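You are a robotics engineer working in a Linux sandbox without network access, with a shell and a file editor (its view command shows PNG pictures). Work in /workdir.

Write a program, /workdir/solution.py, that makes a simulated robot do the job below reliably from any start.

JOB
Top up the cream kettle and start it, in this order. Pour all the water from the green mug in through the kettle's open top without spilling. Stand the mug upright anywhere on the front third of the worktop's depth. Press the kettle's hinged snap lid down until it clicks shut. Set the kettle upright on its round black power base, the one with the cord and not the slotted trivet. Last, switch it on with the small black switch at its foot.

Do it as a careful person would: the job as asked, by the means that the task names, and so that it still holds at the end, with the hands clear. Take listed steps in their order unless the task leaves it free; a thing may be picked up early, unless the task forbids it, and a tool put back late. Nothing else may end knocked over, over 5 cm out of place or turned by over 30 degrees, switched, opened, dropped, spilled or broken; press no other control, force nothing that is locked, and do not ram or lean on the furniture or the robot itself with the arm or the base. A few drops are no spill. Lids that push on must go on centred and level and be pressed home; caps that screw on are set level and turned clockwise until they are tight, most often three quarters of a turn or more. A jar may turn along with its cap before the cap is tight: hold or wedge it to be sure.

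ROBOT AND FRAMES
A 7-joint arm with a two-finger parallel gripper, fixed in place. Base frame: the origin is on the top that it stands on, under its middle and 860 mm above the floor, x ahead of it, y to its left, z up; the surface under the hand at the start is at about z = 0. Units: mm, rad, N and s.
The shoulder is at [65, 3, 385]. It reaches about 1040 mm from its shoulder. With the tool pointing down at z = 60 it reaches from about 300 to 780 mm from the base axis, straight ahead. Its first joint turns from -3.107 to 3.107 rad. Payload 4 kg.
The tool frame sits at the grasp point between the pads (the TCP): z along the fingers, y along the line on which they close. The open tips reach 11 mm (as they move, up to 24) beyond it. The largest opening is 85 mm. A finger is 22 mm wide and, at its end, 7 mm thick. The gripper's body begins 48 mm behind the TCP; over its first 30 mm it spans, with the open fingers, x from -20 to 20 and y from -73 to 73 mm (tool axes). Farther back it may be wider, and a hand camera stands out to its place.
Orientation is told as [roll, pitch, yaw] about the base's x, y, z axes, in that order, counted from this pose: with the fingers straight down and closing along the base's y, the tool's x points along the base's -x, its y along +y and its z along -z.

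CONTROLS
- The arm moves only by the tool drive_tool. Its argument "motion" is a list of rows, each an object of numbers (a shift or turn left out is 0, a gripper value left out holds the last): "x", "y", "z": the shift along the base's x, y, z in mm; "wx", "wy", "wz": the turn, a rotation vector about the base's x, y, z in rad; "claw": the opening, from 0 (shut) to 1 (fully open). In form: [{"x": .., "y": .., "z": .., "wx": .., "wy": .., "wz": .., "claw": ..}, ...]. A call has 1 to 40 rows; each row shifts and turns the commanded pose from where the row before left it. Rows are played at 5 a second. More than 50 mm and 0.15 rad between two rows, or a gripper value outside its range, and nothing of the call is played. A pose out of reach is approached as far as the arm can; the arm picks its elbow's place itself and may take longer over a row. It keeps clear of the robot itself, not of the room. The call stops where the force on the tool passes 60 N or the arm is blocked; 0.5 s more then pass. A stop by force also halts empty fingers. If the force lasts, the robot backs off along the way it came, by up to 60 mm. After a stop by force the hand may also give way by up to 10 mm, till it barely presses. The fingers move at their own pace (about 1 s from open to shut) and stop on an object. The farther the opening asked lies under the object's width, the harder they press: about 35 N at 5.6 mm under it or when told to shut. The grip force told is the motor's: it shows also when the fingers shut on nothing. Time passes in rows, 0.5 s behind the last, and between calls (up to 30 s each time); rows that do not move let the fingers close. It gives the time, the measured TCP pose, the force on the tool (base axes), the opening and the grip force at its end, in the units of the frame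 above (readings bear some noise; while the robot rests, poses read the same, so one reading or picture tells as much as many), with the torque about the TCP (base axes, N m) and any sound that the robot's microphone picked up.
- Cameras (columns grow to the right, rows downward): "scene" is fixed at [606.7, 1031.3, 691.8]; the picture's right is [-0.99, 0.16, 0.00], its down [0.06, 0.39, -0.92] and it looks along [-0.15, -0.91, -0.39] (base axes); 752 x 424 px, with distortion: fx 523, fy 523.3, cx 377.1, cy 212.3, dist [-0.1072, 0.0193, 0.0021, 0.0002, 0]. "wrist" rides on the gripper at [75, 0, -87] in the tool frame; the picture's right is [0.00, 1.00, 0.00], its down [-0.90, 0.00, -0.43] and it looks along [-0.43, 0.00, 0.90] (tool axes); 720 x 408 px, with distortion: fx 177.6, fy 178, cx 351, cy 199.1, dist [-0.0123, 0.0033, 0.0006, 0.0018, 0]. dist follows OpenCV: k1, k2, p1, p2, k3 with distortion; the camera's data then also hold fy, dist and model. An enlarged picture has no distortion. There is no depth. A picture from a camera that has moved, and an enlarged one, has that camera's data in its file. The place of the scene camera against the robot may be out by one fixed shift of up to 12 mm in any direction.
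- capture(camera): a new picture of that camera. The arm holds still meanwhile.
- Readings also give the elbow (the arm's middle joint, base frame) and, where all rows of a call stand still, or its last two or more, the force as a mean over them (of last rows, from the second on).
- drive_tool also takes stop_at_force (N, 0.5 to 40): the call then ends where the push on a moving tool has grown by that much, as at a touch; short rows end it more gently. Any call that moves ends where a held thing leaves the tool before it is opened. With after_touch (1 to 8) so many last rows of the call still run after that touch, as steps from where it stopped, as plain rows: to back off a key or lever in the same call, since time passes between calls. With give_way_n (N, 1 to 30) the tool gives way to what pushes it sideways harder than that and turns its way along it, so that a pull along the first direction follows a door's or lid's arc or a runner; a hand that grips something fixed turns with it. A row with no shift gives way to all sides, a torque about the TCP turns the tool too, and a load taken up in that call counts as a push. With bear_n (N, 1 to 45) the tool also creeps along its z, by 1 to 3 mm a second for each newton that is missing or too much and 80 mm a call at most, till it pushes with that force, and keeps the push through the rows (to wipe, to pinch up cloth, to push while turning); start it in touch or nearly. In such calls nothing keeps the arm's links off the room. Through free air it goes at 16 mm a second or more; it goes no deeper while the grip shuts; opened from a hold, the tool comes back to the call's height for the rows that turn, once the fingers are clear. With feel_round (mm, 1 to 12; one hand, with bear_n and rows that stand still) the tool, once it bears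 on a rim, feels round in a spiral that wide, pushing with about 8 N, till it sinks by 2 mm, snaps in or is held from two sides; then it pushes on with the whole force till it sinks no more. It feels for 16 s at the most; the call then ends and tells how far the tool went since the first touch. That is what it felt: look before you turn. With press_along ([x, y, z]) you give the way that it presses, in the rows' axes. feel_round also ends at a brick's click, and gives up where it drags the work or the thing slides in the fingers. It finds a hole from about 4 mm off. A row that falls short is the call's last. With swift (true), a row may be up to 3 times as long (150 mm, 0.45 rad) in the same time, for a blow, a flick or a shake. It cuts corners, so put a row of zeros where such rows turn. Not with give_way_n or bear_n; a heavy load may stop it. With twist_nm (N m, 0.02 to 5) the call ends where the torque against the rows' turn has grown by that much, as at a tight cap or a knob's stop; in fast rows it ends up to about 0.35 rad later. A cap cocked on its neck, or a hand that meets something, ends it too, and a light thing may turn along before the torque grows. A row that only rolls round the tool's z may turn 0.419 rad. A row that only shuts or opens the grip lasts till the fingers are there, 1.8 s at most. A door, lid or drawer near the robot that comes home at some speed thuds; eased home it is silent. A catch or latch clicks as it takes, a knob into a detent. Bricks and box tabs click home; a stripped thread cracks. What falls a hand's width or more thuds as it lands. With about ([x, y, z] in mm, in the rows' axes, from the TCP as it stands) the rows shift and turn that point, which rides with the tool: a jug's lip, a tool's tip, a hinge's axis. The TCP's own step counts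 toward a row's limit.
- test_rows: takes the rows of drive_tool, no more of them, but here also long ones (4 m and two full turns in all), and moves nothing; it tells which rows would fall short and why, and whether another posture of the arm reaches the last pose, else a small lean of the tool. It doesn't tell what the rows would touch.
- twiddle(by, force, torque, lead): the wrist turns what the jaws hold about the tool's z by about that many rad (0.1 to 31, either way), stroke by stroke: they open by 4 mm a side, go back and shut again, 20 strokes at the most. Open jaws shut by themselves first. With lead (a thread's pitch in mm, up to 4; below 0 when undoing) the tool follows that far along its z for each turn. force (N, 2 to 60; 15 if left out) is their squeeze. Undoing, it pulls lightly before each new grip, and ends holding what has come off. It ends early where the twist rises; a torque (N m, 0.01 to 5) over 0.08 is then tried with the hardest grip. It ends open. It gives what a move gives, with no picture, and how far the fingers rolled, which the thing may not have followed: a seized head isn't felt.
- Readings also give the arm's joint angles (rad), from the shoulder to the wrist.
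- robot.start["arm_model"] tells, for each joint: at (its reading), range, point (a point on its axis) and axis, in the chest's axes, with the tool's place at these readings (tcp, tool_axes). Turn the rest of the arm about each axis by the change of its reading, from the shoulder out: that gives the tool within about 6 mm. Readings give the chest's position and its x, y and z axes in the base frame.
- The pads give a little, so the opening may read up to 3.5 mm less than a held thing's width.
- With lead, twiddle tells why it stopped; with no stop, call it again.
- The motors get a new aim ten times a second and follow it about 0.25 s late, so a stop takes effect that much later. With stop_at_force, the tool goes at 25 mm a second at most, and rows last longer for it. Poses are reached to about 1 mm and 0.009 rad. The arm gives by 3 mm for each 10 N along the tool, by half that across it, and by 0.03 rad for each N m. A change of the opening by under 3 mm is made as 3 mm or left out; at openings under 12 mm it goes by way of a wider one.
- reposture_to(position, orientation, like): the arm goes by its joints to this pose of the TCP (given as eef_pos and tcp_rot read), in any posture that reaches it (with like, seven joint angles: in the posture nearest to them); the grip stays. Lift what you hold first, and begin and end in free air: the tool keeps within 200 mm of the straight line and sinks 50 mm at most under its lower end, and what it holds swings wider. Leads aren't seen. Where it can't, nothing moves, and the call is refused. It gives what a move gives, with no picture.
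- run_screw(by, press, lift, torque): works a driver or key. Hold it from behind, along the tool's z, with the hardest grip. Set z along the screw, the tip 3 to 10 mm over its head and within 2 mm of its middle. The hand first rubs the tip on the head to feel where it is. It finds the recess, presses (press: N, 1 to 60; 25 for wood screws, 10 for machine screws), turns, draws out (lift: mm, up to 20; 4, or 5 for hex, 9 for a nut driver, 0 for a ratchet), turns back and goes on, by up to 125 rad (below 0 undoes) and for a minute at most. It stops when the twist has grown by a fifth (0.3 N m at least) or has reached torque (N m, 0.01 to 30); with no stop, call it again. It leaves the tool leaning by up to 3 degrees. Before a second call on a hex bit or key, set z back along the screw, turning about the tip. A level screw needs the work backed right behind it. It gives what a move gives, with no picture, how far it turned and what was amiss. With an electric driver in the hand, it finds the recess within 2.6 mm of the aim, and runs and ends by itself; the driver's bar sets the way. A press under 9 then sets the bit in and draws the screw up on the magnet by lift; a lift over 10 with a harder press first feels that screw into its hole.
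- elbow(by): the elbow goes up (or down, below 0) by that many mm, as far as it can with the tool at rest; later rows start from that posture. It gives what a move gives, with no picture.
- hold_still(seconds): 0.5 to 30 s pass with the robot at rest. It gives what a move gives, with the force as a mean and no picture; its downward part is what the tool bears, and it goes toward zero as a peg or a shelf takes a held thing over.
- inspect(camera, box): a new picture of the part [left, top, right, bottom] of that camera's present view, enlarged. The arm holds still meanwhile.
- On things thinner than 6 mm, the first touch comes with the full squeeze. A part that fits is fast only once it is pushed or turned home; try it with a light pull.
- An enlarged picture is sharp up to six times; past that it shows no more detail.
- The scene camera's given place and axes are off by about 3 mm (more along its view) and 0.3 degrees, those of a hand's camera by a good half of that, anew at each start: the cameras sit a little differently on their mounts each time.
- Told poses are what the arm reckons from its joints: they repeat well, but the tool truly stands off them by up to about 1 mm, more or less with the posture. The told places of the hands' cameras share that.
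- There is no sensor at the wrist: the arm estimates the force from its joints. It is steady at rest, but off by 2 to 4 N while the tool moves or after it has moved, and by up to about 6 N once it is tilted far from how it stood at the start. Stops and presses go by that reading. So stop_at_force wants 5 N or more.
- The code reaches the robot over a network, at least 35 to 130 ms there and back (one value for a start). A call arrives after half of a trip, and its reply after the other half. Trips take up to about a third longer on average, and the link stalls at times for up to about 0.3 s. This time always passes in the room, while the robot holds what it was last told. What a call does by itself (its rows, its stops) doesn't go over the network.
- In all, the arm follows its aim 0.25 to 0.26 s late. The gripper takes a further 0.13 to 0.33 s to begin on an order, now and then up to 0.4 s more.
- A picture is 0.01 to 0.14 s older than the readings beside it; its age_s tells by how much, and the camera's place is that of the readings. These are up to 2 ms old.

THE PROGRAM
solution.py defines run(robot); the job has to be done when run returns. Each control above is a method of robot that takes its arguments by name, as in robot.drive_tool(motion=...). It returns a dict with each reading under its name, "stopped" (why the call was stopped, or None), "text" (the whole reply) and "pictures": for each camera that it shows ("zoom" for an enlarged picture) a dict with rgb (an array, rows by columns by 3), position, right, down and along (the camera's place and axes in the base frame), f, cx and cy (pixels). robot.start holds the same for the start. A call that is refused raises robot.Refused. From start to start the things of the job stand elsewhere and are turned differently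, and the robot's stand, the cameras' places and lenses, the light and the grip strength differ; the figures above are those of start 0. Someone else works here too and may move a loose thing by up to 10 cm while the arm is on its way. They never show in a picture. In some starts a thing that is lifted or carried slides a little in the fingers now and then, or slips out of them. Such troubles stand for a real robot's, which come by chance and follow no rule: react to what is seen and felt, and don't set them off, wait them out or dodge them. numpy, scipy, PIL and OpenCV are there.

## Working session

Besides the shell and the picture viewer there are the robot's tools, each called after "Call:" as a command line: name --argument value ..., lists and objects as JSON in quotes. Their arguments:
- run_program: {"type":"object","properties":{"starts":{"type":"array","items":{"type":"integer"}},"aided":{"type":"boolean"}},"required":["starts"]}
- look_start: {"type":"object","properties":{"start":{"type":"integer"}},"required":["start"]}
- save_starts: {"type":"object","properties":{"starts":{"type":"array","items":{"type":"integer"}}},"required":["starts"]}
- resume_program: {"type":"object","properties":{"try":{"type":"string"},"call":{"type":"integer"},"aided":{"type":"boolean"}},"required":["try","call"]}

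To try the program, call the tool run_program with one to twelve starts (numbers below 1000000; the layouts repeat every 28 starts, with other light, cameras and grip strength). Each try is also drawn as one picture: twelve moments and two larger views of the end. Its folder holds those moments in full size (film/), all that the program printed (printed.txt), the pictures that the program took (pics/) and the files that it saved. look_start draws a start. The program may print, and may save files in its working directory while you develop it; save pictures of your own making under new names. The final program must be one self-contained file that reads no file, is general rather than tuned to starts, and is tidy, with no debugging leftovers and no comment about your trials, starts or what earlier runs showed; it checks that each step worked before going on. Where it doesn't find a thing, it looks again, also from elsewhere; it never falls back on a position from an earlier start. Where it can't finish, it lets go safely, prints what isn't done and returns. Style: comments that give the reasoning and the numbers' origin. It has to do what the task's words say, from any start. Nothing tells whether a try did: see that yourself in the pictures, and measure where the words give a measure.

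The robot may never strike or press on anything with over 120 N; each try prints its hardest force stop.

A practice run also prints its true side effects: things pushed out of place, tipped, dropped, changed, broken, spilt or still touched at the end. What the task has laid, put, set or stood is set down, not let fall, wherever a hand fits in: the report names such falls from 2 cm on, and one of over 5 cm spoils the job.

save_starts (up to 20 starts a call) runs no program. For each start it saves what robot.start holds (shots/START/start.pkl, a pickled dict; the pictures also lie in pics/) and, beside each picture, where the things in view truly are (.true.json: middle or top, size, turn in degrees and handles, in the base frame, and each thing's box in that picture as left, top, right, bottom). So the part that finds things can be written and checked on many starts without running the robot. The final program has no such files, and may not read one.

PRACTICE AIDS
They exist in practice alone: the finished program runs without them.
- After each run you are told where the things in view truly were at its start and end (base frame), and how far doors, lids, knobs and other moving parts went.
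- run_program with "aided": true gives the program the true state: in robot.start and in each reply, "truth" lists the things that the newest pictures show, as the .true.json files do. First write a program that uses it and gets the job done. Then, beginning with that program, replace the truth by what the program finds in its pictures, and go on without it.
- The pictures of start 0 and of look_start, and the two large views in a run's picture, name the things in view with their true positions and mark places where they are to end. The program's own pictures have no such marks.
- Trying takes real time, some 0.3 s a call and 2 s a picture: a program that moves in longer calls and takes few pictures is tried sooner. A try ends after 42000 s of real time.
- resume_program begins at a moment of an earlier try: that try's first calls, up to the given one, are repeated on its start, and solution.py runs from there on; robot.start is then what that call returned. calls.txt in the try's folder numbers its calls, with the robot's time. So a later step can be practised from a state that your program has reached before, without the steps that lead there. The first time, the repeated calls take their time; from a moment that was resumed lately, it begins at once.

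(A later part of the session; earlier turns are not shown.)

View /tmp/a.png

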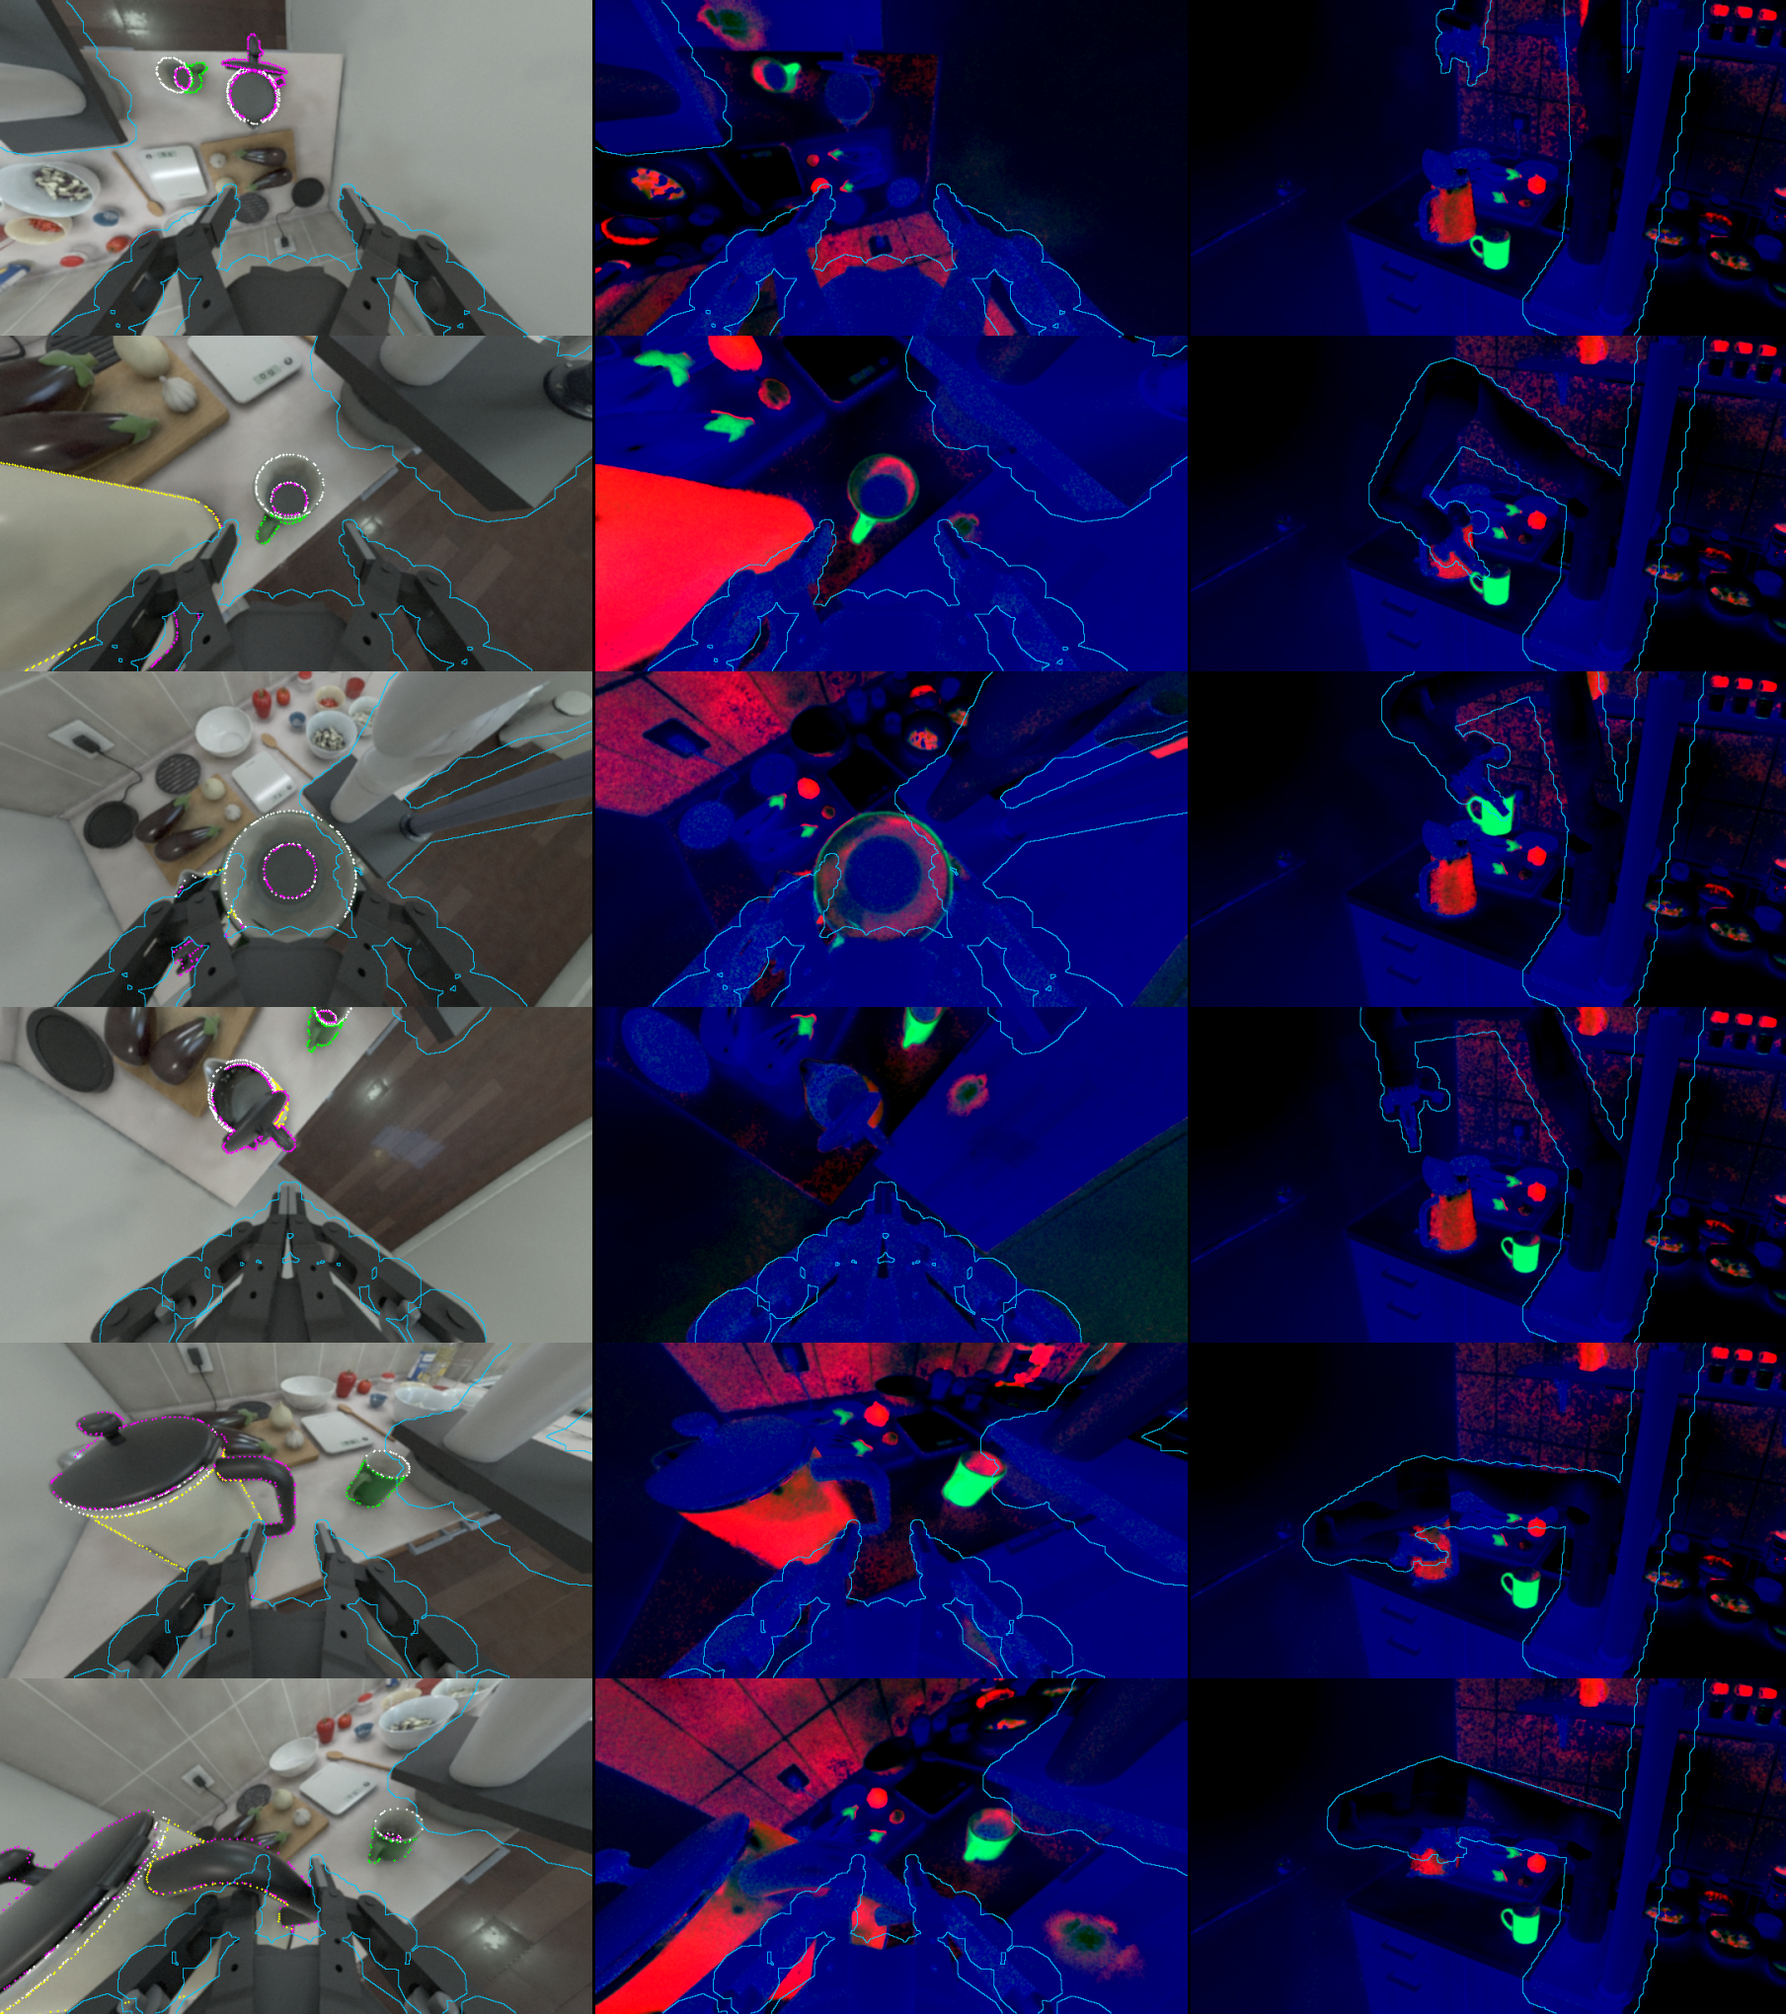

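```bash
cd /workdir && ls src dev && wc -l src/*.py && cat src/a_head.py src/b_shapes.py
```

```text
dev:
__pycache__
e1.py
e2.py
e3.py
e4.py
exp_base.py
kin0.py
lib0.py
load.py
looks.py
mk.sh
mont.py
par.json
pr.sh
stub.py
summ.py
t1.py
t10.py
t11.py
t12.py
t13.py
t14.py
t15.py
t16.py
t2.py
t3.py
t4.py
t5.py
t6.py
t7.py
t8.py
t9.py
tru.py
truth.py
v1.py
v2.py
v3.py
v4.py
v5.py
vis0.py
vis1.py
x1.py
x2.py
x3.py
x_common.py

src:
a_head.py
b_shapes.py
c_arm.py
d_ways.py
e_hand.py
f_models.py
g_eyes.py
h_job.py
  141 src/a_head.py
  224 src/b_shapes.py
  237 src/c_arm.py
  303 src/d_ways.py
   69 src/e_hand.py
   75 src/f_models.py
  163 src/g_eyes.py
  354 src/h_job.py
 1566 total
"""Top up the kettle from the mug, shut its lid, set it on its base and switch it on.

The program finds the worktop's corner, the mug, the kettle and the base by fitting
their shapes to its pictures. For each step it lists many ways to do it, plays them
through on a model of the arm and the room, and takes the one with the most room to
spare. It looks again just before each touch and checks each step after it.

Units are mm, rad and N. A pose is a 4 x 4 matrix in the base frame; most functions
take stacks of poses or points, so that many ways are weighed at once.
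"""
from collections import namedtuple
from contextlib import suppress
from itertools import product

import cv2
import numpy as np
from scipy import ndimage
from scipy.sparse.csgraph import dijkstra
from scipy.spatial.transform import Rotation

EX, EY, UP = np.eye(3)
DEG = np.pi / 180
RANDOM = np.random.default_rng(0)


class Trouble(Exception):
    """A step can't go on as it was planned."""


# ---------------------------------------------------------------- poses

def unit(v):
    v = np.asarray(v, float)
    return v / np.maximum(np.linalg.norm(v, axis=-1, keepdims=True), 1e-12)


def times(amount, v):
    """Vectors v scaled by a stack of amounts."""
    return np.asarray(amount, float)[..., None] * v


def heading(angle):
    return times(np.cos(angle), EX) + times(np.sin(angle), EY)


def wrapped(angle):
    return (angle + np.pi) % (2 * np.pi) - np.pi


def turned(v):
    """The matrix of a rotation vector (Rodrigues)."""
    v = np.asarray(v, float)
    half = np.linalg.norm(v, axis=-1)[..., None, None] / (2 * np.pi)
    k = np.cross(np.eye(3), v[..., None, :])
    return np.eye(3) + np.sinc(2 * half) * k + 0.5 * np.sinc(half) ** 2 * (k @ k)


def turn_vector(r):
    """The rotation vector of a matrix, for turns short of a half turn."""
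    sine = (r - np.swapaxes(r, -1, -2))[..., [2, 0, 1], [1, 2, 0]] / 2
    cosine = (np.trace(r, axis1=-2, axis2=-1) - 1) / 2
    return times(np.arctan2(np.linalg.norm(sine, axis=-1), cosine), unit(sine))


def pose(place=(0, 0, 0), axes=np.eye(3)):
    place = np.asarray(place, float)
    t = np.zeros(np.broadcast_shapes(place.shape[:-1], axes.shape[:-2]) + (4, 4))
    t[..., :3, :3], t[..., :3, 3], t[..., 3, 3] = axes, place, 1
    return t


def place_of(t):
    return t[..., :3, 3]


def yaw_of(t):
    return np.arctan2(t[..., 1, 0], t[..., 0, 0])


def tilt_of(t):
    return np.arccos(np.clip(t[..., 2, 2], -1, 1))


def inverse(t):
    back = np.swapaxes(t[..., :3, :3], -1, -2)
    return pose(-(back @ t[..., :3, 3:])[..., 0], back)


def carried(t, points):
    """Points (..., n, 3) of a frame t, told in the frame that t is told in."""
    return points @ np.swapaxes(t[..., :3, :3], -1, -2) + t[..., None, :3, 3]


def upright(place, yaw):
    return pose(place, turned(times(yaw, UP)))


def aimed(place, z, x):
    """A pose with its z along z and its x as near to x as can be."""
    z = unit(z)
    y = unit(np.cross(z, x))
    return pose(place, np.stack(np.broadcast_arrays(np.cross(y, z), y, z), -1))


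def about(point, v):
    """The motion that turns by the rotation vector v about a point."""
    return pose(point, turned(v)) @ pose(-np.asarray(point, float))


def raised(t, by):
    return pose(times(by, UP)) @ t


def backed(t, by):
    """A tool pose drawn back along the fingers."""
    return t @ pose(times(by, -UP))


def gap_between(a, b):
    """The shift and the turn that lead from pose a to pose b."""
    return (place_of(b) - place_of(a),
            turn_vector(b[..., :3, :3] @ np.swapaxes(a[..., :3, :3], -1, -2)))


def part_way(a, b, share):
    shift, turn = gap_between(a, b)
    return pose(place_of(a) + times(share, shift), turned(times(share, turn)) @ a[..., :3, :3])


def chain(*keys, steps=1):
    """Stacks of key poses joined to paths (ways, poses, 4, 4), in straight steps."""
    keys = np.broadcast_arrays(*[k.reshape(-1, 4, 4) for k in keys])
    path = [part_way(a, b, (i + 1) / steps) for a, b in zip(keys, keys[1:]) for i in range(steps)]
    return np.stack([keys[0]] + path, 1)


def choices(*options):
    """All combinations of the options, as one array for each."""
    return np.array(list(product(*options)), float).T


# ---------------------------------------------------------------- shapes
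# The sizes of the things and the furniture were measured in enlarged pictures. A thing's
# frame is at the middle of its foot, with z up and x toward its handle.

MUG_RADIUS, MUG_HEIGHT = 39.0, 95.0
MUG_HANDLE = np.array([[38, 0, 78], [54, 0, 80], [67, 0, 71], [72, 0, 55], [68, 0, 37],
                       [55, 0, 25], [38, 0, 22]], float)  # the middle line of its loop
MUG_HANDLE_RADIUS = 5.5

KETTLE_HEIGHT, KETTLE_FOOT, KETTLE_RIM = 196.0, 78.0, 62.0  # height, radii
KETTLE_HANDLE = np.array([[60, 0, 179], [100, 0, 181], [117, 0, 174], [125, 0, 158],
                          [129, 0, 72], [123, 0, 52], [107, 0, 43], [73, 0, 36]], float)
KETTLE_HANDLE_RADIUS = 12.0
SPOUT = np.array([[-54, 0, 170], [-69, 0, 188]], float)
HINGE = np.array([61.5, 0, 199])
LID_OPEN, LID_AJAR = 82 * DEG, 3 * DEG  # standing open; lying on its catch
LID_RADIUS, LID_FRONT = 61.0, -46.0  # a disc with its front cut off for the spout
KNOB, KNOB_RADIUS = np.array([-13, 0, 230.0]), 13.0  # the middle of its top, lid shut
SWITCH_YAW = -60 * DEG
SWITCH_PIVOT, SWITCH_TRAVEL = np.array([72, 0, 22.0]), 14 * DEG
PADDLE_MIDDLE, PADDLE_HALF = np.array([111.5, 0, 22]), np.array([14, 13, 4.0])
PRESS_POINT = np.array([115, 0, 26.0])

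BASE_RADIUS, BASE_RIM, BASE_SEAT = 89.5, 23.0, 17.0  # radius, heights

# The room's frame is at the worktop's corner between its front edge and the side wall,
# with x along that edge toward the wall and y out to the front.
DEPTH = 750.0
CLUTTER, ROUND = 110.0, 35.0  # the height of the food behind the front third, and its rounding
FLAT = 18.0  # the height of the board and the trivet
FAR = 5000.0
ROOM_BOXES = np.array([
    [[20, -FAR, -FAR], [FAR, FAR, FAR]],  # side wall
    [[-FAR, -FAR, -FAR], [FAR, -755, FAR]],  # back wall
    [[-FAR, -FAR, 540], [-340, -570, 700]],  # shelf with what stands on it
    [[-490, -FAR, 410], [-450, -600, 560]],  # its bracket
    [[-322, -FAR, 20], [-274, -714, 185]],  # plug and hanging cord
    [[-65, 135, 195], [FAR, 700, 250]],  # towel rail
    [[-160, 220, 650], [FAR, 360, 890]],  # lamp
    [[-FAR, -FAR, 0], [-1050, -400, 280]],  # bottles
], float)
UNSEEN = np.array([[-450, -300, 0], [0, 0, 310.0]])  # kept clear of till the kettle is found
STAND_BOXES = np.array([  # base frame
    [[-110, -135, 0], [135, 232, 102]],  # plate
    [[-102, 135, 0], [-22, 215, 760]],  # post
    [[-100, 120, 750], [25, 230, 910]],  # its head
], float)


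def to_box(p, low, high):
    d = np.maximum(low - p, p - high)
    return np.linalg.norm(np.maximum(d, 0), axis=-1) + np.minimum(d.max(-1), 0)


def to_slab(side, z, low, high):
    """Distance to an upright solid, from the distance to its side and the height."""
    ends = np.maximum(low - z, z - high)
    return (np.hypot(np.maximum(side, 0), np.maximum(ends, 0))
            + np.minimum(np.maximum(side, ends), 0))


def to_line(p, corners):
    best = np.inf
    for a, b in zip(corners, corners[1:]):
        share = np.clip((p - a) @ (b - a) / ((b - a) @ (b - a)), 0, 1)
        best = np.minimum(best, np.linalg.norm(p - a - times(share, b - a), axis=-1))
    return best


def ring(radius, z, count, middle=(0, 0, 0)):
    return radius * heading(np.arange(count) * 2 * np.pi / count) + z * UP + middle


def balls(points, radius):
    points = np.asarray(points, float).reshape(-1, 3)
    return np.column_stack([points, np.full(len(points), radius)])


def kettle_radius(z):
    return np.interp(z, [20, KETTLE_HEIGHT - 6], [KETTLE_FOOT, KETTLE_RIM])


def lid_frame(angle):
    return about(HINGE, times(angle, EY))


def switch_frame(angle=0.0):
    return upright((0, 0, 0), SWITCH_YAW) @ about(SWITCH_PIVOT, times(angle, EY))


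def to_mug(p):
    body = to_slab(np.hypot(p[..., 0], p[..., 1]) - MUG_RADIUS, p[..., 2], 0, MUG_HEIGHT)
    return np.minimum(body, to_line(p, MUG_HANDLE) - MUG_HANDLE_RADIUS)


def to_lid(p, angle):
    p = carried(inverse(lid_frame(angle)), p)
    side = np.maximum(np.hypot(p[..., 0], p[..., 1]) - LID_RADIUS, LID_FRONT - p[..., 0])
    dome = KETTLE_HEIGHT + 7 + np.clip(-0.3 * side, 0, 12)
    knob = np.hypot(p[..., 0] - KNOB[0], p[..., 1]) - KNOB_RADIUS
    return np.minimum(to_slab(side, p[..., 2], KETTLE_HEIGHT, dome),
                      to_slab(knob, p[..., 2], KNOB[2] - 11, KNOB[2]))


def to_kettle_body(p):
    side = np.hypot(p[..., 0], p[..., 1]) - kettle_radius(p[..., 2])
    return np.minimum.reduce([to_slab(side, p[..., 2], 0, KETTLE_HEIGHT), to_line(p, SPOUT) - 9,
                              to_line(p, KETTLE_HANDLE) - KETTLE_HANDLE_RADIUS])


def to_switch(p):
    p = carried(inverse(switch_frame()), p)
    return to_box(p, PADDLE_MIDDLE - PADDLE_HALF, PADDLE_MIDDLE + PADDLE_HALF)


# Balls (x, y, z, radius) that stand for a thing while it is carried.
MUG_BALLS = np.vstack([balls(ring(MUG_RADIUS - 5, z, 14), 5) for z in (4, 26, 48, 70, 91)]
                      + [balls(MUG_HANDLE, MUG_HANDLE_RADIUS)])
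KETTLE_JUTS = np.vstack([  # handle and switch
    balls(KETTLE_HANDLE[1:-1], KETTLE_HANDLE_RADIUS),
    balls(carried(switch_frame(), PADDLE_MIDDLE + [[9, -9, 0], [9, 9, 0]]), 5)])
KETTLE_BALLS = np.vstack([balls(ring(kettle_radius(z) - 12, z, 12), 12) for z in (12, 100, 190)]
                         + [KETTLE_JUTS, balls(SPOUT, 9), balls(KNOB, 10)])

FULL_OPENING = 85.0
FINGER_WIDTH = 22.0


def knuckle(opening):
    """(y, z) of a finger's joint: it swings on a link of 57.5 mm about (13, -77.5)."""
    y = opening / 2 + 7.7
    return np.array([y, -77.5 + np.sqrt(57.5 ** 2 - (y - 13) ** 2)])


def tip_reach(opening):
    """How far the tips stand beyond the TCP: 11 mm when open, 24 mm when shut."""
    return knuckle(opening)[1] + 44.5


def finger_balls(opening):
    joint = knuckle(opening)
    outer = joint + [18, -6.5]
    swing = np.arcsin((knuckle(FULL_OPENING)[0] - 13) / 57.5) - np.arcsin((joint[0] - 13) / 57.5)
    crank = np.array([30.6, -83.5]) + 31.7 * np.array([np.cos(swing - 0.12), np.sin(swing - 0.12)])
    parts = [(np.linspace([opening / 2 + 4, joint[1] + 11], [opening / 2 + 4, joint[1] + 40.5], 4),
              7, 4),  # pad
             ([joint + [1, 12], joint + [8, 2]], 6, 7),  # its back
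             (np.linspace(joint, [13, -77.5], 4)[:3], 12.5, 7),  # inner link
             (np.linspace(outer, crank, 4), 7, 7)]  # outer link
    return np.vstack([balls([(sx * x, sy * y, z) for y, z in line], radius)
                      for line, x, radius in parts for sx in (-1, 1) for sy in (-1, 1)])


PALM_BALLS = np.vstack([
    balls([(x, y, -58) for x in (-9, 9) for y in (-15, 0, 15)], 10),
    balls([(0, y, -78) for y in (-18, 18)], 21),
    balls([(0, 0, z) for z in (-112, -140, -170, -200, -235)], 42),  # the wrist's barrel
    balls([(-38, y, z) for y in (-10, 10) for z in (-90, -113)], 18),  # the box on its back
    balls([(82, 0, -99)], 24), balls([(56, 0, -116)], 11),  # camera and stalk
    balls([(57, y, -148) for y in (-25, 0, 25)], 27)])  # the housing behind them


def hand_balls(opening):
    return np.vstack([finger_balls(opening), PALM_BALLS])


def least_gap(distance, frames, parts):
    """How near balls that ride on each of the frames come to a shape."""
    return (distance(carried(frames, parts[..., :3])) - parts[..., 3]).min(-1)


class World:
    """Where things are known to be, and how far points are from them."""

    def __init__(self):
        self.room = self.mug = self.kettle = self.base = None
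        self.lid = LID_OPEN
        self.tall = None  # a function: how far points are, sideways, from tall things near the base

    def but(self, **changes):
        other = World()
        other.__dict__.update(self.__dict__, **changes)
        return other

    def to_kettle(self, p, skip):
        d = to_kettle_body(p)
        if "lid" not in skip:
            d = np.minimum(d, to_lid(p, self.lid))
        return d if "switch" in skip else np.minimum(d, to_switch(p))

    def to_clutter(self, p):
        """All behind the front third counts as taken, but for what was seen to be low."""
        side = carried(inverse(self.room), p)[..., 1] + DEPTH / 3
        low = to_slab(side, p[..., 2], -FAR, FLAT)
        if self.tall is not None:
            side = np.maximum(side, self.tall(p))
        return np.minimum(low, to_slab(side + ROUND, p[..., 2], -FAR, CLUTTER - ROUND) - ROUND)

    def distance(self, points, skip=()):
        p = points.reshape(-1, 3)
        d = np.full(len(p), 150.0)  # farther than this is all the same

        def meet(near, shape):
            d[near] = np.minimum(d[near], shape(p[near]))

        for boxes, at in ((STAND_BOXES, p), (ROOM_BOXES, carried(inverse(self.room), p))):
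            for low, high in boxes:
                near = ((at > low - 150) & (at < high + 150)).all(-1)
                d[near] = np.minimum(d[near], to_box(at[near], low, high))
        if self.kettle is None:
            d = np.minimum(d, to_box(at, *UNSEEN))
        if "top" not in skip:
            d = np.minimum(d, to_slab(at[:, 1], p[:, 2], -FAR, 0))
        if "clutter" not in skip:
            meet(p[:, 2] < CLUTTER + 150, self.to_clutter)
        for name, shape, reach in (("mug", to_mug, 180),
                                   ("kettle", lambda q: self.to_kettle(q, skip), 280)):
            frame = getattr(self, name)
            if frame is not None and name not in skip:
                near = np.linalg.norm(p - place_of(frame) - 0.5 * reach * UP, axis=-1) < reach
                meet(near, lambda q: shape(carried(inverse(frame), q)))
        return d.reshape(points.shape[:-1])
```

```bash
cd /workdir && cat src/f_models.py src/g_eyes.py
```

```text
# ---------------------------------------------------------------- how the things look
# A mesh is a stack of four-cornered faces, each with the colour that it shows. Unlike the
# shapes above, which are rounded up, the meshes follow the outlines as closely as they can.

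GREEN, CREAM, DARK, PALE, VAGUE, NOTHING = range(6)  # what is vague shines and has no sure edge
Mesh = namedtuple("Mesh", "faces colours")


def joined(*meshes):
    return Mesh(*(np.concatenate(part) for part in zip(*meshes)))


def placed(frame, mesh):
    return Mesh(carried(frame, mesh.faces), mesh.colours)


def skin(rings, colour):
    """Faces between rings of points, cut so short that nearer ones can be drawn over farther."""
    rings = np.concatenate([np.linspace(a, b, 1 + int(np.linalg.norm(a - b, axis=1).max() / 18), False)
                            for a, b in zip(rings, rings[1:])] + [rings[-1][None]])
    beside = np.roll(rings, -1, 1)
    faces = np.stack([rings[:-1], beside[:-1], beside[1:], rings[1:]], 2).reshape(-1, 4, 3)
    return Mesh(faces, np.full(len(faces), colour))


def lathe(profile, colour, count=36, middle=(0, 0, 0)):
    """A round shape from its (radius, height) pairs, told from the outside's bottom up."""
    return skin([ring(radius, z, count, middle) for radius, z in profile], colour)


def tube(line, thick, wide, colour):
    """A bar along a line of (x, z) pairs, with half its thickness and half its width."""
    line = np.insert(np.array(line, float), 1, 0, 1)
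    frames = aimed(line, np.gradient(line, axis=0), EY)
    return skin(carried(frames, ring(1, 0, 12) * [wide, thick, 0]), colour)


def block(low, high, colour):
    outline = np.array([[0, 0, 0], [1, 0, 0], [1, 1, 0], [0, 1, 0.0]])
    shut = outline * [0, 1, 0] + 0.5 * EX
    return skin(low + np.array([shut, outline, outline + UP, shut + UP]) * np.subtract(high, low), colour)


PM=dict(r=39,r0=36,z0=4,top=95,rw=35.5,rb=31,zb=8,th=5,wd=7.5,h0=78,h1x=54,h1=80,h2x=67,h2=71,h3x=72,h4x=68,h4=37,h5x=55,h5=25,h6=22)
def mug_mesh(P=PM):
    g=type('P',(),P)
    return joined(lathe([(0, 0), (g.r0, 0), (g.r, g.z0), (g.r, g.top-1.5)], GREEN),
                  lathe([(g.r, g.top-1.5), (g.r-1.5, g.top), (g.rw, g.top-1.5), (g.rw, g.zb+4), (g.rb, g.zb)], PALE),
                  lathe([(g.rb, g.zb), (0, g.zb)], DARK),
                  tube([(38, g.h0), (g.h1x, g.h1), (g.h2x, g.h2), (g.h3x, 55), (g.h4x, g.h4), (g.h5x, g.h5), (38, g.h6)], g.th, g.wd, GREEN))


PK=dict(f0=75,f1=77,zf=12,c0=77,c1=61,zc=191,rr=61.5,zr=196,ri=56,lr=59,lz=197,le=201,lm=207,lt=210,front=-46,kx=-13,kr=12,k0=220,k1=227,kn=5,
        th=10,wd=12,h0=179,h1x=100,h1=180,h2x=116,h2=173,h3x=122,h3=158,h4x=125,h4=72,h5x=120,h5=52,h6x=106,h6=42,h7=37,
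        p0=98,p1=124,pw=12,pz0=18,pz1=25,hx=61.5,hz=199,hw=19,hr=4)
def kettle_mesh(lid,P=PK):
    g=type('P',(),P)
    cover = lathe([(0, g.lz), (g.lr, g.lz), (g.lr, g.le), (40, g.lm), (0, g.lt)], DARK)
    cover.faces[..., 0] = np.maximum(cover.faces[..., 0], g.front)
    knob = lathe([(g.kn, 208), (g.kn, g.k0-1), (g.kr, g.k0+1), (g.kr, g.k1-2), (g.kr-4, g.k1), (0, g.k1)], DARK, 12, g.kx * EX)
    paddle = joined(block([g.p0, -g.pw, g.pz0], [g.p1, g.pw, g.pz1], DARK), block([76, -4, 19], [100, 4, 24], DARK))
    handle = tube([(60, g.h0), (g.h1x, g.h1), (g.h2x, g.h2), (g.h3x, g.h3), (g.h4x, g.h4), (g.h5x, g.h5), (g.h6x, g.h6), (73, g.h7)], g.th, g.wd, DARK)
    return joined(lathe([(0, 0), (g.f0, 0), (g.f1, g.zf)], DARK),
                  lathe([(g.c0, g.zf), (g.c1, g.zc)], CREAM),
                  lathe([(g.rr, g.zc), (g.rr, g.zr), (g.ri, g.zr)], PALE),
                  lathe([(g.ri, g.zr), (60, 110), (0, 110)], DARK),
                  tube([(-52, 165), (-64, 190), (-66, 197)], 12, 20, VAGUE), handle, placed(switch_frame(), paddle),
                  block([g.hx-g.hr, -g.hw, g.hz-g.hr], [g.hx+g.hr, g.hw, g.hz+g.hr], DARK),
                  placed(lid_frame(lid), joined(cover, knob)))


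PB=dict(r=89.5,z=19,r1=85,z1=23)
def base_mesh(P=PB):
    g=type('P',(),P)
    return lathe([(g.r, 0), (g.r, g.z), (g.r1, g.z1), (80, BASE_SEAT), (0, BASE_SEAT)], DARK)
# ---------------------------------------------------------------- seeing

STEPS = np.arange(-24, 25)  # places across an outline at which the picture's edges are rated
Outline = namedtuple("Outline", "points across colours length")
Match = namedtuple("Match", "pose shift evidence quality lengths")


def colour_maps(rgb, white):
    """How green, how cream and how dark each pixel is against the worktop's colour. The
    mug has 0.4 more green than it, the kettle 0.08 less blue; wood is redder than either."""
    r, g, b = np.moveaxis(cv2.GaussianBlur((rgb / white).astype(np.float32), (0, 0), 0.6), -1, 0)
    light = (r + 2 * g + b) / 4
    green = (g - np.maximum(r, b)) / (g + 0.15) / 0.25
    cream = cv2.GaussianBlur((np.minimum(r + 0.02, g) - b - 3 * np.maximum(r - g, 0)) / (g + 0.1), (0, 0), 1) / 0.07
    cream = np.clip(cream, 0, 1) * np.clip(4 * light - 1.2, 0, 1) * np.clip(1.5 - 3 * green, 0, 1)
    return np.dstack([np.clip(green, 0, 1), cream, np.clip(1.2 - light, 0, 1.2)])


class Picture:
    def __init__(self, data, white, shift=(0, 0, 0)):
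        self.rgb, self.eye = data["rgb"], np.add(data["position"], shift)
        self.axes = np.array([data["right"], data["down"], data["along"]]).T
        self.f, self.middle = np.array([data["f"], data["fy"]]), np.array([data["cx"], data["cy"]])
        self.dist, self.size = data["dist"], np.array(self.rgb.shape[1::-1])
        self.maps = colour_maps(self.rgb, white)
        self.robot = self.cover = np.full(self.size[::-1], FAR, np.float32)

    def distorted(self, xy):
        k1, k2, p1, p2, k3 = self.dist
        r2 = (xy ** 2).sum(-1, keepdims=True)
        return xy * (1 + r2 * (k1 + r2 * (k2 + r2 * k3)) + 2 * (xy @ [p2, p1])[..., None]) + r2 * [p2, p1]

    def project(self, points):
        """Pixels; what is behind the camera or far beside the picture lands just outside it."""
        p = (points - self.eye) @ self.axes
        xy = p[..., :2] / np.maximum(p[..., 2:], 1e-3)
        xy /= np.maximum(np.abs(xy * self.f / (0.8 * self.size)).max(-1, keepdims=True), 1)
        return self.distorted(xy) * self.f + self.middle

    def rays(self, pixels):
        xy = seen = (pixels - self.middle) / self.f
        for _ in range(5):
            xy = xy + seen - self.distorted(xy)
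        return unit(xy @ self.axes.T[:2] + self.axes[:, 2])

    def read(self, image, pixels):
        """An image's values at a table of pixels; 0 outside it."""
        return cv2.remap(image, pixels.astype(np.float32), None, cv2.INTER_LINEAR)

    def free(self, pixels, far):
        """Whether something that far away shows at these pixels."""
        return self.read(self.cover, pixels) > far

    def draw(self, faces, colours, corner=0, zoom=1, size=None):
        """The distance and the colour of the nearest face at each pixel of a part of the picture."""
        toward = faces.mean(1) - self.eye
        outward = np.cross(faces[:, 2] - faces[:, 0], faces[:, 3] - faces[:, 1])
        shown = ((toward * outward).sum(1) < 0) & ((faces - self.eye) @ self.axes[:, 2] > 5).all(1)
        far, colours = np.linalg.norm(toward[shown], axis=1), colours[shown]
        corners = np.rint((self.project(faces[shown]) - corner) * zoom * 16).astype(np.int32)
        canvas = np.full((*(self.size if size is None else size)[::-1], 2), [FAR, NOTHING], np.float32)
        for i in np.argsort(-far):
            cv2.fillConvexPoly(canvas, corners[i], (far[i], float(colours[i])), shift=4)
        return canvas[..., 0], canvas[..., 1]

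    def hide(self, balls):
        """Notes which pixels the robot's parts cover, and from what distance on."""
        discs = carried(aimed(balls[:, :3], self.eye - balls[:, :3], self.axes[:, 1] + 0.01),
                        times(balls[:, 3:], ring(1.05, 0, 10)))
        self.robot = self.cover = cv2.erode(self.draw(discs, np.zeros(len(balls)))[0], np.ones((5, 5)))

    def outline(self, mesh):
        """Points on the borders of a mesh's colours that are not hidden, the directions from
        inside to outside in the picture, and how many pixels of border each stands for."""
        pixels = np.clip(self.project(mesh.faces[::3, 0]), 0, self.size)
        corner, size = pixels.min(0) - 8, np.ptp(pixels, axis=0) + 16
        zoom = max(200 / size.max(), 1)
        far, colour = self.draw(*mesh, corner, zoom, (size * zoom).astype(int))
        far, sure = cv2.erode(far, None), cv2.dilate(np.uint8(colour == VAGUE), None) == 0
        found = []
        for c in (GREEN, CREAM, DARK, PALE):
            mask = np.uint8(colour == c)
            y, x = np.nonzero((mask > cv2.erode(mask, None)) & sure)
            soft = cv2.GaussianBlur(np.float32(mask), (0, 0), 1.2)
            found.append(np.column_stack([x, y, far[y, x], np.full(len(x), c)] + [
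                -cv2.Sobel(soft, -1, *d)[y, x] for d in ((1, 0), (0, 1))]))
        found = np.vstack(found + [[-FAR, -FAR, FAR, PALE, 1, 0]])
        every = 1 + len(found) // 600
        pixels, far, colours, across = np.split(found[::-every], [2, 3, 4], 1)
        pixels = pixels / zoom + corner
        keep = self.free(pixels[None], far.T)[0] & (np.hypot(*across.T) > 0.6)
        return Outline(self.eye + far[keep] * self.rays(pixels[keep]), unit(across[keep]),
                       colours[keep, 0].astype(int), every / zoom)

    def ratings(self, outline, step):
        """For places across an outline, `step` pixels apart, how well the edge there suits it:
        by the fall in its own colour, and less by any change, since gloss can hide the colour."""
        pixels = self.project(outline.points)[:, None] + times(STEPS * step, outline.across[:, None])
        blur = max(1.5, 0.9 / step)
        fall = -2.5 * blur * ndimage.gaussian_filter1d(self.read(self.maps, pixels), blur, 1, 1)
        change = np.hypot(fall[..., GREEN], fall[..., DARK])
        own = np.einsum("ijk,ik->ij", fall, np.eye(4, 3)[outline.colours])
        rating = 0.65 * own / np.hypot(own, 0.25) + 0.35 * change / np.hypot(change, 0.15)
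        free = self.free(pixels, np.linalg.norm(outline.points - self.eye, axis=1)[:, None])
        return np.where(ndimage.minimum_filter1d(free, 5), rating - CHANCE[outline.colours, None], 0)


# About a third of what a true edge of each colour rates; a model that wants an edge where
# there is none loses that much.
CHANCE = np.array([0.25, 0.2, 0.25, 0.12])


def nudged(frame, by):
    """A thing shifted and turned about a point of its axis, in its own frame."""
    return frame @ pose(by[..., :3]) @ about(90 * UP, by[..., 3:6])


def fit(pictures, shares, mesh, guess, spread, reaches):
    """Moves a mesh so that its outlines lie on the pictures' edges. `spread` tells how far
    it is likely to be off (three shifts, three turns) and how far the last picture's camera
    is. Each round looks `reach` mm to either side of the outlines, takes their motion as
    linear, and climbs by drawing samples ever closer around the best ones."""
    off, home = np.zeros(9), pictures[-1].eye
    units = np.array([1, 1, 1, 0.014, 0.014, 0.014, 1, 1, 1])  # each moves an outline about 1 mm
    for reach in reaches:
        pictures[-1].eye, frame, parts = home + off[6:], nudged(guess, off), []
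        for picture, share in zip(pictures, shares):
            outline = picture.outline(placed(frame, mesh))
            if len(outline.points) < 5:
                parts.append((np.zeros((1, 9)), np.zeros((1, len(STEPS))), 0))
                continue
            moved = carried(nudged(guess, off + np.diag(units)) @ inverse(frame), outline.points)
            moved[6:] -= np.eye(3)[:, None] * (picture is pictures[-1])
            slope = ((picture.project(moved) - picture.project(outline.points)) * outline.across).sum(-1).T
            scale = picture.f[0] / np.median((outline.points - picture.eye) @ picture.axes[:, 2])
            step = max(reach * scale / 16, 0.3)
            parts.append((slope / step, picture.ratings(outline, step), share * outline.length))
        slope = np.vstack([s for s, _, _ in parts])
        ratings = np.vstack([r * weight for _, r, weight in parts])
        rows = np.arange(len(slope)) * len(STEPS)
        best, scatter = np.zeros(9), np.diag(np.minimum(spread / units, reach / 2))
        for blur in (4, 3, 2, 1, 0.5, 0.5):
            tries = best + RANDOM.normal(size=(300, len(scatter))) @ scatter
            at = np.clip(np.rint(tries @ slope.T).astype(int) - STEPS[0], 0, len(STEPS) - 1) + rows
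            evidence = ndimage.gaussian_filter1d(ratings, blur).ravel()[at].sum(1)
            evidence -= 2 * (((off + tries * units) / (spread + 1e-9)) ** 2).sum(1)
            top = tries[np.argsort(-evidence)[:30]]
            scatter = np.linalg.qr((top - top.mean(0)) / np.sqrt(30) * 1.25, "r")
            best = top.mean(0)
        off += best * units
    pictures[-1].eye = home
    lengths = np.array([len(r) * weight for _, r, weight in parts])
    return Match(nudged(guess, off), off[6:], evidence.max(), evidence.max() / max(lengths.sum(), 1), lengths)


def robot_balls(hand):
    """The hand, the arm's links and the stand's post and plate, as far as they hide things."""
    fingers = hand_balls(np.clip(hand.width, 0, FULL_OPENING))
    joints = hand.arm.forward(hand.q)[1][[1, 1, 3, 5]] * [[1, 1, 0], [1, 1, 1], [1, 1, 1], [1, 1, 1]]
    return np.vstack([np.column_stack([carried(hand.tool, fingers[:, :3]), fingers[:, 3]]),
                      balls(np.linspace(joints[:-1], joints[1:], 12), 60),
                      balls(np.linspace([-62, 175, 100], [-62, 175, 900], 24), 45),
                      balls(choices(range(-70, 110, 42), range(-95, 200, 48), [70]).T, 42)])
```

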